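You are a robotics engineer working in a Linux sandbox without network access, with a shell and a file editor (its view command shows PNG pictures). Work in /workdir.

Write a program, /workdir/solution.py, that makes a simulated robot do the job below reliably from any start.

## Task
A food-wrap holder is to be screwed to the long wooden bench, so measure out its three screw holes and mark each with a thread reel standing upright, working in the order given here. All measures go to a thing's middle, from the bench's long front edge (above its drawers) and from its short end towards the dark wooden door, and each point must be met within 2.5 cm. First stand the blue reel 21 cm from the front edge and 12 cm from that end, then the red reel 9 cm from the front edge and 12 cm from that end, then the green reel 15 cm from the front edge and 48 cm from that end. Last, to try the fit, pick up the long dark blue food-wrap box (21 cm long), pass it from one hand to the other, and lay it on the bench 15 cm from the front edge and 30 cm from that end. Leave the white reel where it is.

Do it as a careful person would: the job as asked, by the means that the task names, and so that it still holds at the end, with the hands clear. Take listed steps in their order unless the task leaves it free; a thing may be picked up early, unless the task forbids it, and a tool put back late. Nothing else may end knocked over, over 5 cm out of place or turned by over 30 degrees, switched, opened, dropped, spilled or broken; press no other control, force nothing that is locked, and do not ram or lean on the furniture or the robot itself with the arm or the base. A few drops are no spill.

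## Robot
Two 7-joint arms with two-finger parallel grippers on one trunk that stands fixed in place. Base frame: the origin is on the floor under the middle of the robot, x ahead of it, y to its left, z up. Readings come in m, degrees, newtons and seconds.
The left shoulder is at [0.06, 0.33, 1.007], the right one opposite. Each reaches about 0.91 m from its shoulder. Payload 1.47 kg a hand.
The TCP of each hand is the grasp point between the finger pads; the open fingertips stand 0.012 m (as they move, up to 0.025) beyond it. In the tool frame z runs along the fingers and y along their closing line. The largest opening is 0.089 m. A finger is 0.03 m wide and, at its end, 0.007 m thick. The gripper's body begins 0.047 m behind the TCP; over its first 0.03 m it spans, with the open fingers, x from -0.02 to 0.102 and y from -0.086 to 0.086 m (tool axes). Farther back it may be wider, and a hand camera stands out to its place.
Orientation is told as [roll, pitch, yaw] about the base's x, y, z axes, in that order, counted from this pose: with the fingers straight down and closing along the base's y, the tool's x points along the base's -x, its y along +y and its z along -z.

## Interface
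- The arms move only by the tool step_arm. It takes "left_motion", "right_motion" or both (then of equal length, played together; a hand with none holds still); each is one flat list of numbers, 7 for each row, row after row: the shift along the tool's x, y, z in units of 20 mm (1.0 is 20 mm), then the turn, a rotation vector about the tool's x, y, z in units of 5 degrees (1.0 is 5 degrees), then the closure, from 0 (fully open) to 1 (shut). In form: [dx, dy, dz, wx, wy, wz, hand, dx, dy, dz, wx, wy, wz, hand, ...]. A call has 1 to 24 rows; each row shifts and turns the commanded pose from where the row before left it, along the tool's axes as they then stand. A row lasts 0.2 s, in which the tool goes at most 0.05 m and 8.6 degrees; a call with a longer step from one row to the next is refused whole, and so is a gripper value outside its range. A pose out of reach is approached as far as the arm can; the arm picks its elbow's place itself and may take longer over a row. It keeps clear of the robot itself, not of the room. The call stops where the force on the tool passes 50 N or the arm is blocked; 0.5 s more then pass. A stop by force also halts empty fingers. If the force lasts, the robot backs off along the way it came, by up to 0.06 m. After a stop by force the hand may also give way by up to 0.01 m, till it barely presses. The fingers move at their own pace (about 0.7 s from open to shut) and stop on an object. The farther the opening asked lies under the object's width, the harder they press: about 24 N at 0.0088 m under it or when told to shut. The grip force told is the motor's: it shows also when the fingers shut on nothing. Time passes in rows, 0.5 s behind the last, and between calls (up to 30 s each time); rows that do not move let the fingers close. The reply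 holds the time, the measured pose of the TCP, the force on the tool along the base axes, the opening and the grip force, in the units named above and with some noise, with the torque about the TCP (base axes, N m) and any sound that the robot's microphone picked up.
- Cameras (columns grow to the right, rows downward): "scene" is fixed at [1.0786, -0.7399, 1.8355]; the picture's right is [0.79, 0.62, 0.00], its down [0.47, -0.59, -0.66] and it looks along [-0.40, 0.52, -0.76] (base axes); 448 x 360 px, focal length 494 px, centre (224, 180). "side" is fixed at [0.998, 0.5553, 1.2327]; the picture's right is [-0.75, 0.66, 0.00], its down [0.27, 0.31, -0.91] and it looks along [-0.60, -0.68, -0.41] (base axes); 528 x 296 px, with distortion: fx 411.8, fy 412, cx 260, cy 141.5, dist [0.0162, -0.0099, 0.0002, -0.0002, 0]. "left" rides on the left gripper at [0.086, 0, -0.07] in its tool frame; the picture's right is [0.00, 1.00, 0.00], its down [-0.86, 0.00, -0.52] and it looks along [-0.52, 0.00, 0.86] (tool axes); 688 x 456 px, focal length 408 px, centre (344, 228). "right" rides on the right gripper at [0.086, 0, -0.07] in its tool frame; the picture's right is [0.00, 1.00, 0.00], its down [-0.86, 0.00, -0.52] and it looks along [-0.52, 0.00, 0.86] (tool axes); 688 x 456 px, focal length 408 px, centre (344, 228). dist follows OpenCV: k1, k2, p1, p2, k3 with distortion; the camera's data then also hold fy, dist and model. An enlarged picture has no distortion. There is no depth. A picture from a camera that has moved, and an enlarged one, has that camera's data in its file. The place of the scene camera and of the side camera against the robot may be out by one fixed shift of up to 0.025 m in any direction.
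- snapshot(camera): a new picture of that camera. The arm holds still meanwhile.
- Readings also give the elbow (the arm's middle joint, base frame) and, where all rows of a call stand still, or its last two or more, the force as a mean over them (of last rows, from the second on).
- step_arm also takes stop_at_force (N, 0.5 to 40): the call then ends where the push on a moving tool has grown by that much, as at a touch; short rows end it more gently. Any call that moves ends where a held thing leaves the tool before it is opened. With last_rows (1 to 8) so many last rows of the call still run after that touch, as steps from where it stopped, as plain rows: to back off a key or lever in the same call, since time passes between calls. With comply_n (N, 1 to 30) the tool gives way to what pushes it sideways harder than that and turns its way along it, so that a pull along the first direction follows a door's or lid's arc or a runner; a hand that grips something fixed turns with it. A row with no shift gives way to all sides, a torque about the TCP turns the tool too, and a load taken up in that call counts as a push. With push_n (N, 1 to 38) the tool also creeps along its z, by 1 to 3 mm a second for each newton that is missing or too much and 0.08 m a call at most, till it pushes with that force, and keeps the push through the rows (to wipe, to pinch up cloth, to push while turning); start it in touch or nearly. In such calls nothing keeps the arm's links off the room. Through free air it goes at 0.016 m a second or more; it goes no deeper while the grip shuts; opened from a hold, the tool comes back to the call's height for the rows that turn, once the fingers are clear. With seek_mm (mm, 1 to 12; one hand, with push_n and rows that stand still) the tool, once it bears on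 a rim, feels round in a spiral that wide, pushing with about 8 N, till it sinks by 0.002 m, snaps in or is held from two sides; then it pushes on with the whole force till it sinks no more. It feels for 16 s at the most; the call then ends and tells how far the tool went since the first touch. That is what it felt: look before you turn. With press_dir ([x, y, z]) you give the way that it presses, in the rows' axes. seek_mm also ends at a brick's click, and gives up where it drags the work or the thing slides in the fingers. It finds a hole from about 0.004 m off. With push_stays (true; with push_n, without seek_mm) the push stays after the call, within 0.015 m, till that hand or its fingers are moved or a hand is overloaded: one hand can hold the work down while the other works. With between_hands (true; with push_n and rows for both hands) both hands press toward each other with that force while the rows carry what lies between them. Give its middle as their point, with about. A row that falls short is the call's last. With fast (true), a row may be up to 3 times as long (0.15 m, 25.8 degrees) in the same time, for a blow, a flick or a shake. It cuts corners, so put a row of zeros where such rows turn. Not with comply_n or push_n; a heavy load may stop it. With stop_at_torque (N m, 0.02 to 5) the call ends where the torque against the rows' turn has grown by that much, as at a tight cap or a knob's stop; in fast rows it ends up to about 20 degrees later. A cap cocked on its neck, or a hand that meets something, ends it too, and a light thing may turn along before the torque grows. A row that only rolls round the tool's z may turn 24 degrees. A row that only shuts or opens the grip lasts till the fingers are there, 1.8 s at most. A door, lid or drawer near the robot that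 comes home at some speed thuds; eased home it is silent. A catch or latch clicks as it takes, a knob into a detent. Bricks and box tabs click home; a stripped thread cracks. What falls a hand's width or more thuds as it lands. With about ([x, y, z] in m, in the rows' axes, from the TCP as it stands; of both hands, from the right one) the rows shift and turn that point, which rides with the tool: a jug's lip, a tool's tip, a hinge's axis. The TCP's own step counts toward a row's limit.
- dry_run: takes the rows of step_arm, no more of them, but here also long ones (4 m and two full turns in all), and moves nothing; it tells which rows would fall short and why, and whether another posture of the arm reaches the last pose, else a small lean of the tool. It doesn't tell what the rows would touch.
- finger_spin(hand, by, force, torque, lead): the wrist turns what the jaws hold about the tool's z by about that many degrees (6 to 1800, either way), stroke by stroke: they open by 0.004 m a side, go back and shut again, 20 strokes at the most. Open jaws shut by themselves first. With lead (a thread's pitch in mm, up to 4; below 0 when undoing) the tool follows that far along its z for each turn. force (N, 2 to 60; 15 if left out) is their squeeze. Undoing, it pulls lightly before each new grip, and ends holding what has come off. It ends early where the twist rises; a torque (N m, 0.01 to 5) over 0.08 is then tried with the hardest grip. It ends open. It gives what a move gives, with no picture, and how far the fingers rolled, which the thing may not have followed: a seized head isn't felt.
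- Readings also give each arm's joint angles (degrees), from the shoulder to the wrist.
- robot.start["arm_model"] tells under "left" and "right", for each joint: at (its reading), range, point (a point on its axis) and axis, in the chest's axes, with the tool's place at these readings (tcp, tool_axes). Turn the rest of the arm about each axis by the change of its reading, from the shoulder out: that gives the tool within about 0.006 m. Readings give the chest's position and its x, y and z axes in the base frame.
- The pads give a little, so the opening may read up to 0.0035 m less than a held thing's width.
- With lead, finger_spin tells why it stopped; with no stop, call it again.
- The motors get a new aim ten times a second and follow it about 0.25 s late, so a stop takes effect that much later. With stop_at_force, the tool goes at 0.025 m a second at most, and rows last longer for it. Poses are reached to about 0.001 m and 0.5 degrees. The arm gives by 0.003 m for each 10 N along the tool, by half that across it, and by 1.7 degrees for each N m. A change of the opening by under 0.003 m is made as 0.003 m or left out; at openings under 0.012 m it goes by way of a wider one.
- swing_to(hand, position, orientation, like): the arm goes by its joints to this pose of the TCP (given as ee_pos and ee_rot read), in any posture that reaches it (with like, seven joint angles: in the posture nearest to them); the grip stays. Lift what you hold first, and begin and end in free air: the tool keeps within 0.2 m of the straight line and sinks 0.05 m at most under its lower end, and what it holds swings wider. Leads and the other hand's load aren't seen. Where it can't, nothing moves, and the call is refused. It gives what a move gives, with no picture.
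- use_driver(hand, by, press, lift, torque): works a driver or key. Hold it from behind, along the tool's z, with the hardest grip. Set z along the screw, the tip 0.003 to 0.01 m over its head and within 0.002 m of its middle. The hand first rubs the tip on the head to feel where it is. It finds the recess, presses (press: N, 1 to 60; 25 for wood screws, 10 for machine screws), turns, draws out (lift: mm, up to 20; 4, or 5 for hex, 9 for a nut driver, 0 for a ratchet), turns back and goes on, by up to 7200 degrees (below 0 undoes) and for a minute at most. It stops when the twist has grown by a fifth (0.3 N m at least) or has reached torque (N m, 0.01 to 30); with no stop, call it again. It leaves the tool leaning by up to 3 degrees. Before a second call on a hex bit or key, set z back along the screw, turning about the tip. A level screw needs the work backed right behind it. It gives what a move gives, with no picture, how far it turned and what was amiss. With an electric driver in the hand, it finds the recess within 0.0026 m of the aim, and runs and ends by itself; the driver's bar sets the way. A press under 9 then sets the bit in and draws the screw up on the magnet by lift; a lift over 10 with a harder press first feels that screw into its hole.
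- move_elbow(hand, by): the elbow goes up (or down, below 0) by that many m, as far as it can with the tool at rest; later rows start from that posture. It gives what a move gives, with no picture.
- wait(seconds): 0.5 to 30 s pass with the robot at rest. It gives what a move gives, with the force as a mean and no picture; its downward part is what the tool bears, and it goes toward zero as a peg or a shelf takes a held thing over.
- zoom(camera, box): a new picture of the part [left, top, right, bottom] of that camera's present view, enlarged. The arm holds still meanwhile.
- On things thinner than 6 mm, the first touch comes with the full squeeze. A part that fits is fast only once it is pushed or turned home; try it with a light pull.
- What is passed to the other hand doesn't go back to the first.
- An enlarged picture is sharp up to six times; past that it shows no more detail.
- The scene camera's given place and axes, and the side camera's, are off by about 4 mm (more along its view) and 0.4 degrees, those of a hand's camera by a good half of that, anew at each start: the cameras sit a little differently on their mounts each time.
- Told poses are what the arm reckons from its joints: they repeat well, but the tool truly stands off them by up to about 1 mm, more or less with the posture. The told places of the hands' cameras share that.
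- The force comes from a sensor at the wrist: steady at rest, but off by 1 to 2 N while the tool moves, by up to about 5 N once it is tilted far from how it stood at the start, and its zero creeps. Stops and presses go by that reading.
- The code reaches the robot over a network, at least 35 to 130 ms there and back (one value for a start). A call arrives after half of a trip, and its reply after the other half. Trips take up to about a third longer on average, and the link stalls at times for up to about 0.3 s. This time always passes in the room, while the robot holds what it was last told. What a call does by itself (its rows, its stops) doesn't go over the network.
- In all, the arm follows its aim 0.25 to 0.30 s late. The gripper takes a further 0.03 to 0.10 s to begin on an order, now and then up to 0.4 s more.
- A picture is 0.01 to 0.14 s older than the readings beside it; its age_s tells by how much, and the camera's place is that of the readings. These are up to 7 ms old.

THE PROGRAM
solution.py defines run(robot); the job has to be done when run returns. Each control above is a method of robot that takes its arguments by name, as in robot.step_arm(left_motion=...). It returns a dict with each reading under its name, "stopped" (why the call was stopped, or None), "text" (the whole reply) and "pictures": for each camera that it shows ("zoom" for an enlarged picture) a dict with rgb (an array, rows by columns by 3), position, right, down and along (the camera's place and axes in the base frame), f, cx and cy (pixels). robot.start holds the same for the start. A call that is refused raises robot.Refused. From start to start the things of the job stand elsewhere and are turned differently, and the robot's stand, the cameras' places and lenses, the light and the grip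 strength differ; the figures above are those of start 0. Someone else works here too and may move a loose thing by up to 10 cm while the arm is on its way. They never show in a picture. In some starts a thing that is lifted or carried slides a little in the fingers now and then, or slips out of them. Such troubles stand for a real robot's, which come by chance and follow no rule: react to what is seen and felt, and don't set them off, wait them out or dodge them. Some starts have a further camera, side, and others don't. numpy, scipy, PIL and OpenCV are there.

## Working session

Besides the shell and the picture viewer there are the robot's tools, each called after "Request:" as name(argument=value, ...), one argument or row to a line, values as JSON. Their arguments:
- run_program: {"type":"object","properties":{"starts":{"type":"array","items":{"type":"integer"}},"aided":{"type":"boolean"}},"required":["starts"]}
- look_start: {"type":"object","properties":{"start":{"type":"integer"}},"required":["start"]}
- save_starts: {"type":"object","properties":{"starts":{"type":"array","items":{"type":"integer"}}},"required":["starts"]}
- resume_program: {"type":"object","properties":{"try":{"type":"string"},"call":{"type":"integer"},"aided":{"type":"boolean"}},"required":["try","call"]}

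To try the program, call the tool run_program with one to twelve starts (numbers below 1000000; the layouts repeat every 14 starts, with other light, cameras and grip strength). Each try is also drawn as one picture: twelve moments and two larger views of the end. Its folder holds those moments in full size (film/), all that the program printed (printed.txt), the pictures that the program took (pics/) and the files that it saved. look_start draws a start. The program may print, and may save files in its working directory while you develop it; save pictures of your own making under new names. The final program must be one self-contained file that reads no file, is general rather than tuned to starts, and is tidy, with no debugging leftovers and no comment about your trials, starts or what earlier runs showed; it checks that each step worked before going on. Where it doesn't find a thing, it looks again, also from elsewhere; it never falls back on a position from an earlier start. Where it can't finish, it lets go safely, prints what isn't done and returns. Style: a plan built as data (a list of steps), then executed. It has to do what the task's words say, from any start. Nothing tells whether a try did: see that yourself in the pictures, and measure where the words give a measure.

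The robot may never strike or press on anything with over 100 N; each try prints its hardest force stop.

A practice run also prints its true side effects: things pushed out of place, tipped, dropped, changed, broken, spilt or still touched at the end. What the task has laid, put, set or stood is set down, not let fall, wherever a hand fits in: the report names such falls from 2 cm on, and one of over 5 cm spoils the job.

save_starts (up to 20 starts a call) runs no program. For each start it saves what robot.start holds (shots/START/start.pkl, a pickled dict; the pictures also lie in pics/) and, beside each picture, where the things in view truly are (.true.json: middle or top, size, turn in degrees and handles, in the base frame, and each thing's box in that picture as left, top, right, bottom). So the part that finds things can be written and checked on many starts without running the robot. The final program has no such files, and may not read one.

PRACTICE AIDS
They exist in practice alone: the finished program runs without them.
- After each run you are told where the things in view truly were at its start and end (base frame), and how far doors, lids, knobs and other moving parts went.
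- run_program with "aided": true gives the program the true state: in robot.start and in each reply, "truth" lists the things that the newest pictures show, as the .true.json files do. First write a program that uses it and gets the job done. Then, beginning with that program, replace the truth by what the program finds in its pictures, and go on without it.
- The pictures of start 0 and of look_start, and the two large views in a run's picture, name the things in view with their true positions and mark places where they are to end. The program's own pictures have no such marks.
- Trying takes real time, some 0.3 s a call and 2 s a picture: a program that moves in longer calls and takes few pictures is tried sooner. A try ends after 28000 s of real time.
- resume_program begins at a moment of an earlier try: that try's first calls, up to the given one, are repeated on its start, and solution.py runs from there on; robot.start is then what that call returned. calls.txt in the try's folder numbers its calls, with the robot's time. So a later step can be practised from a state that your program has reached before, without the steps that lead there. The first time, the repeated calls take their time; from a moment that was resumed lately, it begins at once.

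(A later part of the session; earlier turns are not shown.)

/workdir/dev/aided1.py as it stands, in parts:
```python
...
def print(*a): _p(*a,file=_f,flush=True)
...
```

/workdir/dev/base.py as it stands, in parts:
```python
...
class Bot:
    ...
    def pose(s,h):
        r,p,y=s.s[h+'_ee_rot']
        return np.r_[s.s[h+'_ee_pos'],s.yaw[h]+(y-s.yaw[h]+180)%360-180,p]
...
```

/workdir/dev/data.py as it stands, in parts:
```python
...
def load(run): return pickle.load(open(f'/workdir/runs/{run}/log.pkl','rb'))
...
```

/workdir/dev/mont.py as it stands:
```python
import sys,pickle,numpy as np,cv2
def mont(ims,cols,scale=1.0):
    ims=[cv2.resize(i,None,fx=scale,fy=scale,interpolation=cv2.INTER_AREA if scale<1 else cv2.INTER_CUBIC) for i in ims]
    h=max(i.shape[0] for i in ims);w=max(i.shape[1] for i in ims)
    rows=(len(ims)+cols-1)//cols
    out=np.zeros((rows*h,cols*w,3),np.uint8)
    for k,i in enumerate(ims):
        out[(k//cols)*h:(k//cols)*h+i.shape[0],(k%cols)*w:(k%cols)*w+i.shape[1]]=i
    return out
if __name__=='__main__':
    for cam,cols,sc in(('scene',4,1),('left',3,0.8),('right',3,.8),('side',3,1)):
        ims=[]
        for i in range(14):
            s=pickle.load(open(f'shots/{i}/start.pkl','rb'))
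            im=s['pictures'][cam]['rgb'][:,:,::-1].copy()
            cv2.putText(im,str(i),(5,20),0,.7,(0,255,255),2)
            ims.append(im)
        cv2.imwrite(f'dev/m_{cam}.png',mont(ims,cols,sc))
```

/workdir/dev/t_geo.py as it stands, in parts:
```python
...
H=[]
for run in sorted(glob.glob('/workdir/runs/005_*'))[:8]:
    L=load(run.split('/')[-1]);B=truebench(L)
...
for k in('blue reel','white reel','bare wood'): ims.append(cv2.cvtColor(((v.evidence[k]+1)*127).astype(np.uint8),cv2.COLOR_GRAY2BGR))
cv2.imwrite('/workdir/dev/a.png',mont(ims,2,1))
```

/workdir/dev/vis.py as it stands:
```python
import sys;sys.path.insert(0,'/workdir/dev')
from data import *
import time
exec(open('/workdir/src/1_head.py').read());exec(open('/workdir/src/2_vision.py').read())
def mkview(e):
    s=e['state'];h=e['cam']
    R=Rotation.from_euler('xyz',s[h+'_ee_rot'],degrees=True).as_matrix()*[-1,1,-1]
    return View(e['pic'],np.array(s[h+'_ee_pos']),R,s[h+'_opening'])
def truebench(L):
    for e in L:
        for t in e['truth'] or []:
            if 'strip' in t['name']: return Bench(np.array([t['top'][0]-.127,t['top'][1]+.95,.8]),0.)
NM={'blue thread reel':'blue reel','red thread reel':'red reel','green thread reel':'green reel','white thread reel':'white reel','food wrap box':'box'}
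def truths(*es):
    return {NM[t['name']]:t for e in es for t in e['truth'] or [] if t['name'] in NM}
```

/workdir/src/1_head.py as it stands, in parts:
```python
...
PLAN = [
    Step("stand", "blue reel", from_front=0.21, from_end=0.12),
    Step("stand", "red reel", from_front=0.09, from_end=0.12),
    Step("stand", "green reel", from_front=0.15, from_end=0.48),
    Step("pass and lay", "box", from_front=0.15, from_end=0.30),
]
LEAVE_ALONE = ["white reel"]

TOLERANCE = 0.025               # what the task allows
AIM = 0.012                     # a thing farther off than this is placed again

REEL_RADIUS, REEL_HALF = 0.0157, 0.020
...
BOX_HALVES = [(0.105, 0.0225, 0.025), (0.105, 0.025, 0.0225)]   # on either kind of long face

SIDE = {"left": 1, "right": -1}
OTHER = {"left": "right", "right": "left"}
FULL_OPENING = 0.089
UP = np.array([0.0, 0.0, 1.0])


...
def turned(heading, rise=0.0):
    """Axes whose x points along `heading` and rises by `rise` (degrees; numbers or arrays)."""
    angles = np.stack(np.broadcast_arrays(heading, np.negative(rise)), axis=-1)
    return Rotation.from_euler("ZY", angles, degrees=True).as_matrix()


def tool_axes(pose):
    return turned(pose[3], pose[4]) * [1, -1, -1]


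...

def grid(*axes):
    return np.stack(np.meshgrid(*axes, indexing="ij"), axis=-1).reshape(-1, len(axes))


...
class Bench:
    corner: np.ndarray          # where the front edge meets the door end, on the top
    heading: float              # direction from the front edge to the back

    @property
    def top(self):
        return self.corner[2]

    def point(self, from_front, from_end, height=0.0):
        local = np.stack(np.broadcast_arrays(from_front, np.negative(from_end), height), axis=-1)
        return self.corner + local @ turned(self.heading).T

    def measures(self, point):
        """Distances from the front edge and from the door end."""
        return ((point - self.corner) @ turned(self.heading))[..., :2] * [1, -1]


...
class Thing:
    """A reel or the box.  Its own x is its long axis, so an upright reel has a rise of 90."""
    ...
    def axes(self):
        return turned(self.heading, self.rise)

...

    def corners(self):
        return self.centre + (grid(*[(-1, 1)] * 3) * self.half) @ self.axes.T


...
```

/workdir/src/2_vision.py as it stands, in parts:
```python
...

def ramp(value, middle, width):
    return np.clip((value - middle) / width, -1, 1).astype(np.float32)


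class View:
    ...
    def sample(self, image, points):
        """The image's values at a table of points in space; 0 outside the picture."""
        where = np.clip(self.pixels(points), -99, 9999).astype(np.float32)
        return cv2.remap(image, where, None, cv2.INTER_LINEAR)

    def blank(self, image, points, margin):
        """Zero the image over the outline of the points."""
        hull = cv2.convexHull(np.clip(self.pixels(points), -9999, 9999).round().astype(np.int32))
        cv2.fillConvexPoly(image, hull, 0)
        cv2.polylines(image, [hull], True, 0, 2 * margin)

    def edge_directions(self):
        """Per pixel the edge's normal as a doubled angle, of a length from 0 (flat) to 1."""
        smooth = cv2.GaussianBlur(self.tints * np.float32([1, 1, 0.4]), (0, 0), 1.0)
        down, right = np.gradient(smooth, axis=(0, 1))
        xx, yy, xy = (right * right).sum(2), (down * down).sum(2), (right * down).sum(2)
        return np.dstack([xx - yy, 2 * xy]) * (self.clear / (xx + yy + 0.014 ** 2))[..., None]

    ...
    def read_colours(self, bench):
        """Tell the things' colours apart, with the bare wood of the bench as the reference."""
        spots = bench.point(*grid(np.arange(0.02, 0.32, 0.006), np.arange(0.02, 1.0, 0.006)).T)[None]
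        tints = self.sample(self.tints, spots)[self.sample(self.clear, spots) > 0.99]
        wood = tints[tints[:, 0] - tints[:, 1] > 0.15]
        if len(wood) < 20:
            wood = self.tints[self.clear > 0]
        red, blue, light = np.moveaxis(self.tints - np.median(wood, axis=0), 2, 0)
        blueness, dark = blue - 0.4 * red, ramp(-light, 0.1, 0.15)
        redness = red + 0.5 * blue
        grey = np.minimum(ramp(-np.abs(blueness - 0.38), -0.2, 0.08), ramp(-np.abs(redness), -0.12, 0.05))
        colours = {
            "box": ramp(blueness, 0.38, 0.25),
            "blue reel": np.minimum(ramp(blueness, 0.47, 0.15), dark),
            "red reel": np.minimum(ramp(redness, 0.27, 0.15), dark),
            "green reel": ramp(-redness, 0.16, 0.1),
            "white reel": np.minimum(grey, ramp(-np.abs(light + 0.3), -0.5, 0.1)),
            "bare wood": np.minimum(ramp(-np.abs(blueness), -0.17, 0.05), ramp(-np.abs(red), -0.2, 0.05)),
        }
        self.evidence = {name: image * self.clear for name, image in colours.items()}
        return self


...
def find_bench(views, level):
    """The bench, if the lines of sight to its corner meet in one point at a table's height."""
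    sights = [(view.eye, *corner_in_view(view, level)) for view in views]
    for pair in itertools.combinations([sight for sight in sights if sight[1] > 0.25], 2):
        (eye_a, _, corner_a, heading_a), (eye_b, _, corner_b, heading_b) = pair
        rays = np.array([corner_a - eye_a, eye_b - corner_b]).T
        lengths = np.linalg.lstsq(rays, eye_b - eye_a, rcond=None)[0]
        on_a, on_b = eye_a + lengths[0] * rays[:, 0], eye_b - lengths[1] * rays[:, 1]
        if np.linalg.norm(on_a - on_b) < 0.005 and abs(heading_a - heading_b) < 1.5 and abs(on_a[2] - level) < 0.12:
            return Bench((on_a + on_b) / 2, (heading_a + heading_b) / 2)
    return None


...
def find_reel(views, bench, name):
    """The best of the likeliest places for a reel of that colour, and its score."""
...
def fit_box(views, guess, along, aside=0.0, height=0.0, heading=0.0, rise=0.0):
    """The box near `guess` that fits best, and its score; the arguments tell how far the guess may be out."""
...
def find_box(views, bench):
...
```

```bash
cd /workdir && cat dev/data.py dev/base.py | head -90; cat solution.py | tail -30; ls runs/005_start0 runs/005_start0/film; cat runs/005_start0/dbg.txt | head -80; nproc
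```

```text
import pickle,glob,numpy as np,cv2,sys
sys.path.insert(0,'/workdir/dev');sys.path.insert(0,'/workdir')
from mont import mont
def load(run): return pickle.load(open(f'/workdir/runs/{run}/log.pkl','rb'))
def lab(e,t):
    im=e['pic']['rgb'][:,:,::-1].copy();cv2.putText(im,t,(5,25),0,.8,(0,255,255),2);return im
import numpy as np, math, pickle
from scipy.spatial.transform import Rotation as Rot
_f=open('dbg.txt','w')
_p=print

R0=np.diag([-1.,1,-1])
SIDE={'left':1,'right':-1}
def ori(yaw,lean):
    return Rot.from_euler('ZY',[yaw,lean],degrees=True).as_matrix()@R0
class Bot:
    def __init__(s,robot):
        s.r=robot;s.s=robot.start;s.yaw={h:SIDE[h]*((SIDE[h]*s.s[h+'_ee_rot'][2]+60)%360-60) for h in SIDE};s.open={h:s.s[h+'_opening'] for h in SIDE};s.log=[];s.truth={}
        s.note(s.s)
    def note(s,r):
        for t in r.get('truth',[]):
            if 'centre' in t:
                o=s.truth.get(t['name'])
                if o and ('reel' in t['name'] or 'box' in t['name']) and np.linalg.norm(np.subtract(o['centre'],t['centre']))>.004: print('     truth',t['name'],o['centre'],'->',t['centre'],t['yaw'],t['tilt'])
            s.truth[t['name']]=t
    def frame(s,h):
        return np.array(s.s[h+'_ee_pos']),Rot.from_euler('xyz',s.s[h+'_ee_rot'],degrees=True).as_matrix()@R0
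    def pose(s,h):
        r,p,y=s.s[h+'_ee_rot']
        return np.r_[s.s[h+'_ee_pos'],s.yaw[h]+(y-s.yaw[h]+180)%360-180,p]
    def rows(s,h,way,step,turn,g):
        p,R=s.frame(h);a=s.pose(h);out=[]
        for b in way:
            b=np.array(b,float)
            n=max(1,math.ceil(np.linalg.norm(b[:3]-a[:3])/step),math.ceil(np.linalg.norm(b[3:]-a[3:])/turn))
            for k in range(1,n+1):
                q=a+(b-a)*k/n;Rn=ori(*q[3:])
                out.append(([*(R.T@(q[:3]-p)/.02),*(Rot.from_matrix(R.T@Rn).as_rotvec(degrees=True)/5),g],q))
                p,R=q[:3],Rn
            a=b
        return out
    def move(s,h,*way,opening=None,step=.04,turn=7.5,**k):
        if opening is not None:s.open[h]=opening
        rows=s.rows(h,way,step,turn,1-s.open[h]/.089)
        for i in range(0,len(rows),24):
            part=rows[i:i+24]
            s.s=s.r.step_arm(**{h+'_motion':[float(x) for r,q in part for x in r]},**k)
            s.yaw[h]=part[-1][1][3]
            if s.s['stopped']:break
        err=s.pose(h)-np.array(way[-1])
        print(s.s['clock'],h,np.round(s.pose(h),3).tolist(),'op',s.s[h+'_opening'],'F',s.s[h+'_contact_force'],'ERR %s'%np.round(err,3) if np.abs(err[:3]).max()>.004 or np.abs(err[3:]).max()>2 else '',s.s['stopped'] or '',[ (k,v) for k,v in s.s.items() if 'sound' in k or 'heard' in k] or '')
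        if np.abs(err[:3]).max()>.004: print([ (k,v) for k,v in s.s.items() if isinstance(v,str) and k not in('text','stopped')])
        return not s.s['stopped']
    def grip(s,h,o):
        s.open[h]=o
        s.s=s.r.step_arm(**{h+'_motion':[0,0,0,0,0,0,1-o/.089]})
        print(s.s['clock'],h,'grip',s.s[h+'_opening'],s.s[h+'_finger_force'],s.s[h+'_contact_force'],s.s[h+'_wrist_torque'],s.s['stopped'] or '')
    def snap(s,h,tag):
        r=s.r.snapshot(camera=h);s.note(r)
        s.log.append(dict(tag=tag,cam=h,pic=r['pictures'][h],truth=r.get('truth'),state={k:v for k,v in s.s.items() if k not in('pictures','truth','arm_model')}))
        return r
    def at(s,n): return np.array(s.truth[n]['centre'])
def run(robot):
    b=Bot(robot)
    try: job(b)
    finally: pickle.dump(b.log,open('log.pkl','wb'))
        s.s=s.r.step_arm(**{h+'_motion':[0,0,0,0,0,0,1-o/.089]})
        print(s.s['clock'],h,'grip',s.s[h+'_opening'],s.s[h+'_finger_force'],s.s[h+'_contact_force'],s.s[h+'_wrist_torque'],s.s['stopped'] or '')
    def snap(s,h,tag):
        r=s.r.snapshot(camera=h);s.note(r)
        s.log.append(dict(tag=tag,cam=h,pic=r['pictures'][h],truth=r.get('truth'),state={k:v for k,v in s.s.items() if k not in('pictures','truth','arm_model')}))
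        return r
    def at(s,n): return np.array(s.truth[n]['centre'])
def run(robot):
    b=Bot(robot)
    try: job(b)
    finally: pickle.dump(b.log,open('log.pkl','wb'))

def job(b):
    print(b.pose('left'),b.s['left_joint angles'],b.s['left_elbow'])
    b.move('left',b.pose('left')+[0,0,.1,0,0]);print(b.s['left_joint angles'],b.s['left_elbow'])
    b.move('left',[.55,.2,1.0,170,20])
    def dry(h,*way):
        rows=b.rows(h,way,.3,60,0)
        r=b.r.dry_run(**{h+'_motion':[float(x) for r,q in rows for x in r]})
        return r['text']
    for lean,yo,z in((0,0,.83),(0,0,.95),(15,0,.83),(15,0,.95),(30,0,.83),(30,0,.95),(45,0,.83),(60,0,.83),(30,50,.83),(30,-50,.83),(-20,-180,.83)):
        lo,hi=.5,1.0
        for k in range(7):
            d=(lo+hi)/2;a=math.radians(-25)
            t=dry('left',[.06+d*math.cos(a),.33+d*math.sin(a),z,155+yo,lean])
            if 'every row' in t: lo=d
            else: hi=d;why=t
        R=ori(155+yo,lean);w=np.array([lo*math.cos(a),lo*math.sin(a),z-1.007])-.247*R[:,2]
        ax=w@R[:,2];rad=np.linalg.norm(w-ax*R[:,2])
        print(lean,yo,z,round(lo,3),'wrist',round(math.hypot(ax,rad-.076),3),why[28:90])
runs/005_start0:
calls.txt
dbg.txt
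film
film.png
log.pkl
pics
printed.txt
solution.py

runs/005_start0/film:
00_0s.png
01_12s.png
02_25s.png
03_39s.png
04_52s.png
05_66s.png
06_78s.png
07_89s.png
08_101s.png
09_118s.png
10_127s.png
11_136s.png
3.2 left [0.58, 0.249, 1.099, 89.9, 10.0] op 0.0 F [-0.3, -0.3, 0.4]   
5.7 left [0.58, 0.151, 1.101, 150.2, 10.1] op 0.0 F [-0.1, -0.2, -0.8]   
7.3 left [0.66, 0.299, 1.101, 149.9, 10.0] op 0.0 F [0.5, -0.3, 0.0]   
12.2 left [0.42, 0.2, 1.089, -0.2, -12.1] op 0.0 F [0.4, 0.2, -0.2]   
13.4 right [0.42, -0.23, 1.09, 0.1, -11.8] op 0.0 F [-0.1, -0.1, 0.1]   
18.9 left [0.694, 0.008, 0.894, 153.0, 17.7] op 0.0559 F [0.6, 0.1, 0.0]   
22.1 left [0.693, 0.008, 0.832, 153.0, 17.5] op 0.0556 F [0.6, -0.1, -0.7]   
23.8 left grip 0.0319 24.4 [0.6, -0.3, -0.6] [0.03, 0.06, -0.01] 
25.2 left [0.693, 0.008, 0.888, 153.1, 17.5] op 0.0319 F [0.4, 0.2, -0.9]   
     truth blue thread reel [0.696, 0.006, 0.82] -> [0.696, 0.006, 0.876] 62.0 0
28.4 left [0.676, 0.25, 0.844, 172.7, 17.7] op 0.0319 F [0.6, 0.0, -1.1]   
     truth blue thread reel [0.696, 0.006, 0.876] -> [0.68, 0.25, 0.832] 82.0 0
30.0 left [0.678, 0.25, 0.832, 172.7, 17.7] op 0.0319 F [0.6, 0.3, 0.1] ERR [0.001 0.    0.007 0.052 0.135] stopped in row 4 (left hand): the force on the tool changed by as much as was asked; the commanded pose now lies on the row's line, as far along as the tool got 
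31.2 left grip 0.0556 0.0 [0.8, 0.3, -0.6] [-0.04, 0.07, -0.03] 
     truth blue thread reel [0.68, 0.25, 0.832] -> [0.682, 0.25, 0.82] 82.0 0
32.6 left [0.677, 0.25, 0.902, 172.7, 17.8] op 0.0556 F [0.7, 0.2, -0.6]   
33.9 left [0.678, 0.251, 1.002, 172.4, 17.6] op 0.0556 F [1.0, 0.3, -1.2]   
39.3 left [0.42, 0.199, 1.089, 0.2, -12.2] op 0.0 F [0.6, 0.1, -0.9]   
40.1 right [0.42, -0.23, 1.09, 0.0, -11.8] op 0.0 F [-0.1, 0.1, 0.0]   
46.4 left [0.6, -0.027, 0.889, 146.3, 1.9] op 0.0559 F [0.3, 0.1, -0.7]   
49.4 left [0.602, -0.027, 0.829, 146.7, 1.9] op 0.0559 F [-0.1, -0.1, 0.1]   
51.1 left grip 0.03 23.7 [-0.1, 0.1, 0.0] [-0.03, -0.03, 0.01] 
52.5 left [0.602, -0.027, 0.884, 146.7, 2.1] op 0.0295 F [0.2, 0.0, 0.0]   
     truth red thread reel [0.602, -0.027, 0.82] -> [0.602, -0.028, 0.864] 169.0 0
56.0 left [0.56, 0.25, 0.841, 171.0, 2.2] op 0.0295 F [0.0, 0.3, -0.3]   
     truth red thread reel [0.602, -0.028, 0.864] -> [0.56, 0.25, 0.82] -166.0 0
57.0 left [0.56, 0.25, 0.841, 171.0, 2.2] op 0.0295 F [0.1, 0.1, 0.3] ERR [ 0.    -0.     0.019  0.09   0.055] stopped in row 2 (left hand): the force on the tool changed by as much as was asked; the commanded pose now lies on the row's line, as far along as the tool got 
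58.2 left grip 0.0556 0.0 [0.0, -0.1, -0.3] [0.01, -0.01, 0.0] 
59.7 left [0.559, 0.25, 0.911, 171.0, 2.4] op 0.0556 F [0.3, 0.0, -0.4]   
60.9 left [0.559, 0.25, 1.011, 170.9, 2.5] op 0.0556 F [-0.3, -0.1, -0.5]   
66.1 left [0.42, 0.2, 1.09, -0.3, -11.8] op 0.0 F [0.7, 0.2, -0.7]   
66.9 right [0.42, -0.23, 1.09, 0.0, -11.8] op 0.0 F [0.0, 0.0, 0.2]   
73.4 left [0.641, 0.092, 0.893, 157.8, 17.5] op 0.0559 F [0.7, 0.0, -1.1]   
76.5 left [0.641, 0.092, 0.832, 157.7, 17.2] op 0.0559 F [0.6, 0.0, -0.6]   
77.7 left grip 0.0316 23.5 [0.5, 0.3, -0.6] [-0.05, 0.04, -0.03] 
79.1 left [0.641, 0.092, 0.888, 157.6, 17.3] op 0.0316 F [0.7, 0.2, -0.8]   
     truth green thread reel [0.644, 0.091, 0.82] -> [0.644, 0.09, 0.875] -150.0 0
80.6 left [0.629, -0.008, 0.886, 149.5, 17.4] op 0.0 F [0.8, 0.5, -0.7] ERR [0.011 0.1   0.042 7.657 0.214] stopped in row 5 (left hand): the held thing left the tool; the commanded pose is now the measured one 
     truth green thread reel [0.644, 0.09, 0.875] -> [0.603, -0.043, 0.815] 161.0 90
81.9 left grip 0.0556 0.0 [0.3, 0.1, -0.6] [-0.03, 0.02, -0.03] 
83.3 left [0.629, -0.009, 0.956, 149.6, 17.5] op 0.0556 F [0.0, -0.3, -0.5]   
84.6 left [0.629, -0.008, 1.056, 149.7, 17.3] op 0.0556 F [0.3, 0.2, -1.1]   
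89.4 left [0.421, 0.2, 1.09, -0.4, -12.2] op 0.0 F [0.0, 0.4, -0.6]   
90.2 right [0.42, -0.23, 1.09, 0.0, -11.8] op 0.0 F [0.0, 0.2, -0.2]   
97.3 right [0.572, -0.447, 0.906, -179.9, 40.2] op 0.0751 F [0.3, -0.2, 0.1]   
100.8 right [0.571, -0.448, 0.836, -180.4, 40.1] op 0.0751 F [-0.1, -0.6, -0.3]   
102.5 right grip 0.0437 23.1 [-0.7, -0.1, 0.1] [0.01, -0.04, 0.07] 
103.9 right [0.571, -0.448, 0.896, -179.5, 40.0] op 0.0437 F [0.0, -0.3, -1.5]   
     truth food wrap box [0.631, -0.448, 0.825] -> [0.631, -0.449, 0.885] -180.0 0
[0.06, -0.28, -1.42] [0.03, 0.11, 0.03]
109.6 right [0.591, 0.01, 0.897, -90.2, 40.3] op 0.0437 F [-0.1, -0.5, -1.2]   
     truth food wrap box [0.631, -0.449, 0.885] -> [0.592, 0.069, 0.885] -90.0 0
113.9 left [0.589, 0.181, 0.957, 90.3, 40.1] op 0.0804 F [-0.6, -1.0, -0.3]   
117.7 left [0.59, 0.13, 0.896, 89.6, 39.8] op 0.0804 F [-0.5, -0.8, -0.6]   
120.0 left grip 0.0413 20.6 [1.7, 0.0, -0.5] [0.1, -0.02, 0.14] 
121.2 right grip 0.0796 0.0 [0.1, -0.5, 0.2] [0.04, 0.01, 0.01] 
122.8 right [0.592, -0.068, 0.989, -90.4, 40.1] op 0.0796 F [0.2, -0.8, 0.1]   
124.5 left [0.62, 0.13, 0.853, 90.1, 41.2] op 0.0413 F [-0.7, 0.0, 1.6]   
     truth food wrap box [0.59, 0.068, 0.885] -> [0.62, 0.068, 0.847] -90.0 5
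126.0 left [0.62, 0.13, 0.844, 90.2, 40.4] op 0.0413 F [-0.8, -1.6, 0.3] ERR [-0.    -0.     0.016  0.2    0.4  ] stopped in row 4 (left hand): the force on the tool changed by as much as was asked; the commanded pose now lies on the row's line, as far along as the tool got 
127.2 left grip 0.0748 0.0 [-0.5, -1.2, -0.5] [0.11, -0.04, 0.05] 
129.2 left [0.62, 0.13, 0.994, 90.2, 39.6] op 0.0748 F [-0.7, -0.6, -0.8]   
132.6 left [0.421, 0.201, 1.09, -0.4, -11.8] op 0.0 F [0.1, 0.5, -0.5]   
136.1 right [0.42, -0.23, 1.09, -0.2, -12.3] op 0.0 F [0.3, 0.2, 0.4]   
     truth food wrap box [0.62, 0.068, 0.847] -> [0.62, 0.07, 0.841] -90.0 9
2
```

View /workdir/start0/pics/000_scene.png

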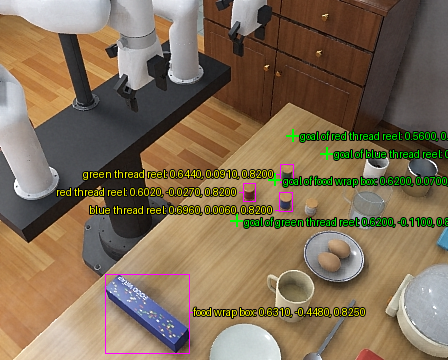

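```bash
cd /workdir && cat > dev/t_clutter.py <<'EOF'
from vis import *
def find_clutter(views, bench):
    floor = grid(np.arange(0.02, 0.50, 0.005), np.arange(0.02, 1.0, 0.005))
    solid, points = np.ones(len(floor), bool), []
    for height in np.arange(0.02, 0.15, 0.02):
        spots = bench.point(*floor.T, height)
        for view in views:
            solid &= view.sample(view.evidence["bare wood"], spots[:, None])[:, 0] < -0.3
        points.append(spots[solid])
    return np.concatenate(points)
ims=[]
for run in sorted(glob.glob('/workdir/runs/005_*')):
    L=load(run.split('/')[-1]);B=truebench(L)
    i=[i for i,e in enumerate(L) if e['tag']=='survey' and e['cam']=='left'][int(sys.argv[1])]
    vs=[mkview(x).read_colours(B) for x in L[i:i+2]]
    box,q=find_box(vs,B);th=[box]
    for v in vs:
        for k in v.evidence:
            if k!='box': v.blank(v.evidence[k],replace(box,half=tuple(np.add(box.half,.006))).corners(),1)
    for nm in('blue reel','red reel','green reel'):
        r,q=find_reel(vs,B,nm);th.append(r)
    for v in vs:
        for t in th: v.blank(v.evidence['bare wood'],t.corners(),4)
    P=find_clutter(vs,B)
    im=np.full((250,500,3),255,np.uint8)
    px=lambda p:(int(B.measures(p)[1]*500),int(250-B.measures(p)[0]*500))
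    for p in P[np.argsort(P[:,2])]:
        h=p[2]-.8;cv2.circle(im,px(p),1,(200-int(h*1400),200-int(h*1400),int(h*1700)),-1)
    for t in th: cv2.polylines(im,[cv2.convexHull(np.array([px(c) for c in t.corners()]))],True,(0,150,0))
    cv2.circle(im,px(B.point(.29,.34)),8,(255,0,255));cv2.putText(im,run[-7:],(5,240),0,.5,(0,0,0));cv2.rectangle(im,(0,0),(499,249),(0,0,0))
    ims.append(im)
cv2.imwrite('/workdir/dev/a.png',mont(ims,3))
EOF
cat > dev/t_held.py <<'EOF'
from vis import *
np.set_printoptions(precision=1,suppress=True)
for run in sorted(glob.glob('/workdir/runs/005_*')):
    L=load(run.split('/')[-1]);B=truebench(L)
    es=[e for e in L if e['tag']=='box carried' and e['cam']=='left']
    if not es: continue
    e=es[0];s=e['state'];p=np.array(s['right_ee_pos']);hd=s['right_ee_rot'][2]+180
    g=Thing('box',p+turned(hd)[:,0]*.06-[0,0,.011],hd,0,BOX_HALVES[0])
    b,q=fit_box([mkview(e).read_colours(B)],g,along=.01,height=.006,rise=5)
    T=truths(e)['box']
    print(run[-7:],(b.centre-T['centre'])*1e3,'moved',(np.array(T['centre'])-g.centre)*1e3,round(b.rise,1),T['tilt'],round(q,2))
EOF
cd dev && python t_clutter.py 0 && python t_held.py
```

```text
_start0 [-0.5  0.9  5.4] moved [ 0.5 -0.8 -0.6] -0.1 0 0.98
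_start1 [1.1 0.2 0.1] moved [-1.2  3.1 -2.9] -4.4 4 1.02
start10 [-0.  -2.   4.4] moved [ 0.   1.4 -1.1] -1.5 2 0.99
start11 [ 0.3 -0.   2.2] moved [-0.3  2.8  2. ] -1.7 0 0.94
start13 [-0.2 -1.2  2.9] moved [ 0.2  0.4 -4.8] -4.2 4 1.03
_start2 [-0.9  1.9  2.4] moved [ 0.9  0.5 -1.3] 0.1 0 0.96
_start3 [0.2 1.6 4.7] moved [-0.2  1.8  0.2] -0.9 0 0.96
_start5 [-0.2 -2.4  0.3] moved [0.2 0.9 0.3] 1.0 1 0.99
_start6 [-0.  -1.4  2.4] moved [-0.  -1.9 -1.5] -0.8 1 1.03
_start7 [ 0.4 -2.2 -0.5] moved [-0.4  1.   0.7] -0.1 0 1.02
_start8 [-0.5  3.4  2.5] moved [ 0.5  1.2 -0.6] 0.1 0 0.95
_start9 [0.5 0.9 0.5] moved [-0.5  1.5 -4.2] -5.1 4 0.94
```

View /workdir/dev/a.png

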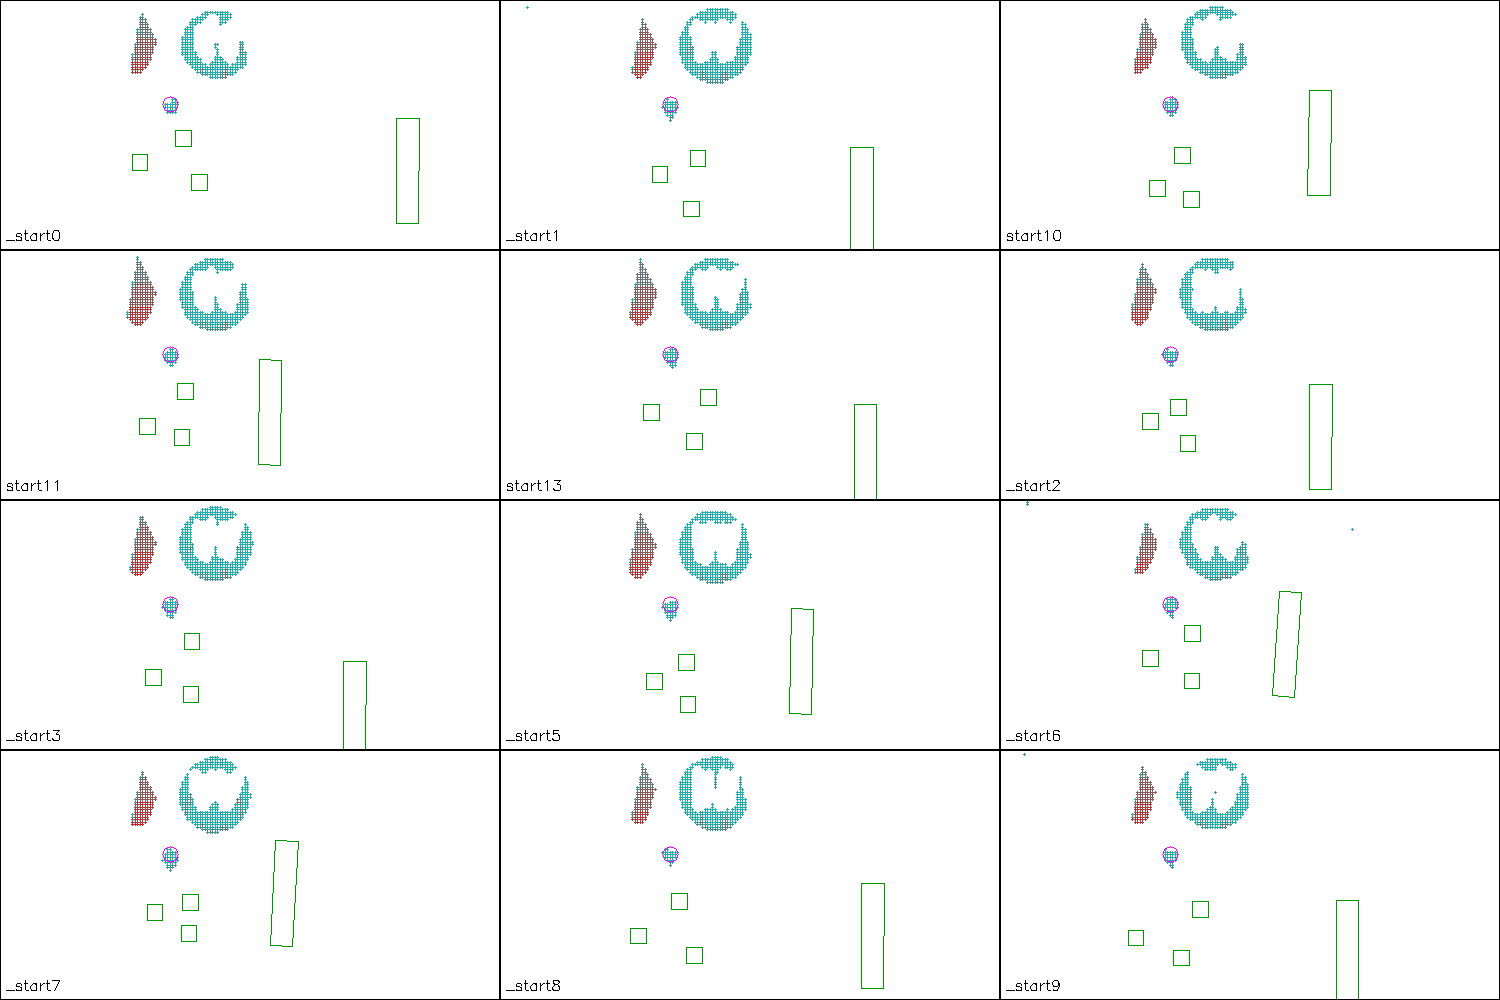

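```bash
cd /workdir && python - <<'EOF'
import re
s=open('src/1_head.py').read()
s=s.replace('''from scipy.spatial.transform import Rotation
''','''from scipy.spatial import cKDTree
from scipy.spatial.transform import Rotation
''')
s=s.replace('''LEAVE_ALONE = ["white reel"]

TOLERANCE = 0.025               # what the task allows
AIM = 0.012                     # a thing farther off than this is placed again
''','''
AIM = 0.012                     # a thing just placed that is farther off than this is placed again
DISTURBED = 0.020               # the same for a thing whose step has been passed
TRIES = 10                      # actions that one step may take
''')
s=s.replace('''SIDE = {"left": 1, "right": -1}
OTHER = {"left": "right", "right": "left"}
FULL_OPENING = 0.089
UP = np.array([0.0, 0.0, 1.0])
''','''SIDE = {"left": 1, "right": -1}
OTHER = {"left": "right", "right": "left"}
SHOULDER = {hand: np.array([0.06, 0.33 * side, 1.007]) for hand, side in SIDE.items()}
FULL_OPENING = 0.089
''')
s=s.replace('''def grid(*axes):''','''def bringing(point, pose, target, heading, lean):
    """The pose with this heading and lean that brings a point, held as at `pose`, to `target`."""
    held = (point - pose[:3]) @ tool_axes(pose)
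    return np.r_[target - tool_axes([0, 0, 0, heading, lean]) @ held, heading, lean]


def grid(*axes):''')
s=s.replace('''    @property
    def half_height(self):
        return float(np.abs(self.axes[2]) @ self.half)

''','')
s=s.replace('''    def corners(self):
        return self.centre + (grid(*[(-1, 1)] * 3) * self.half) @ self.axes.T
''','''    def corners(self, margin=0.0):
        return self.centre + (grid(*[(-1, 1)] * 3) * np.add(self.half, margin)) @ self.axes.T

    def spine(self):
        """Points along the long axis."""
        length = self.half[0] - self.half[1]
        return self.centre + np.linspace(-length, length, 2 + int(length / 0.01))[:, None] * self.axes[:, 0]
''')
open('src/1_head.py','w').write(s)

s=open('src/2_vision.py').read()
s=s.replace('''        grey = np.minimum(ramp(-np.abs(blueness - 0.38), -0.2, 0.08), ramp(-np.abs(redness), -0.12, 0.05))
''','')
s=s.replace('''            "white reel": np.minimum(grey, ramp(-np.abs(light + 0.3), -0.5, 0.1)),
''','')
s=s.replace("if sight[1] > 0.25]","if sight[1] > 0.35]")
s+='''

def find_clutter(views, bench):
    """Points that fill whatever stands where no view shows bare wood, the white reel included."""
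    floor = grid(np.arange(0.03, 0.50, 0.006), np.arange(0.03, 1.0, 0.006))
    solid, points = np.ones(len(floor), bool), []
    for height in np.arange(0.02, 0.13, 0.02):
        spots = bench.point(*floor.T, height)
        wood = np.array([view.sample(view.evidence["bare wood"], spots[:, None])[:, 0] for view in views])
        solid &= (wood.max(axis=0) < 0.1) & (wood.min(axis=0) < -0.5)
        points += [spots[solid], spots[solid] + [0, 0, 0.02]]
    return np.concatenate(points)


def recognise(views, bench, names):
    """Those of the named things that the views show well enough; they are blanked out of the views."""
    things = {}
    for name in sorted(names, key=lambda name: name != "box"):
        thing, quality = find_box(views, bench) if name == "box" else find_reel(views, bench, name)
        if quality > SURE_OF[name == "box"]:
            things[name] = thing
            for view in views:
                view.forget(thing)
    return things
'''
s=s.replace('''    def edge_directions(self):''','''    def forget(self, thing):
        """Let the pixels of a known thing speak for nothing else."""
        for name, image in self.evidence.items():
            if thing.name == "box" or name == "bare wood":
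                self.blank(image, thing.corners(margin=0.006), margin=1)

    def edge_directions(self):''')
s=s.replace("if quality > SURE_OF[name == \"box\"]:","if quality > (BOX_SEEN if name == \"box\" else REEL_SEEN):")
s=s.replace('''def ramp(value''','''REEL_SEEN, BOX_SEEN = 0.32, 0.25    # least scores of a fit that is believed


def ramp(value''',1)
open('src/2_vision.py','w').write(s)
EOF
python - <<'EOF'
s=open('/workdir/dev/t_clutter.py').read()
a=s.index('def find_clutter');b=s.index('ims=[]')
s=s[:a]+s[b:]
a=s.index('    box,q=find_box');b=s.index('    P=find_clutter')
s=s[:a]+"    th=list(recognise(vs,B,[p.thing for p in PLAN]).values())\n"+s[b:]
open('/workdir/dev/t_clutter.py','w').write(s)
EOF
cd dev && python t_clutter.py 2
```

```text
(no output)
```

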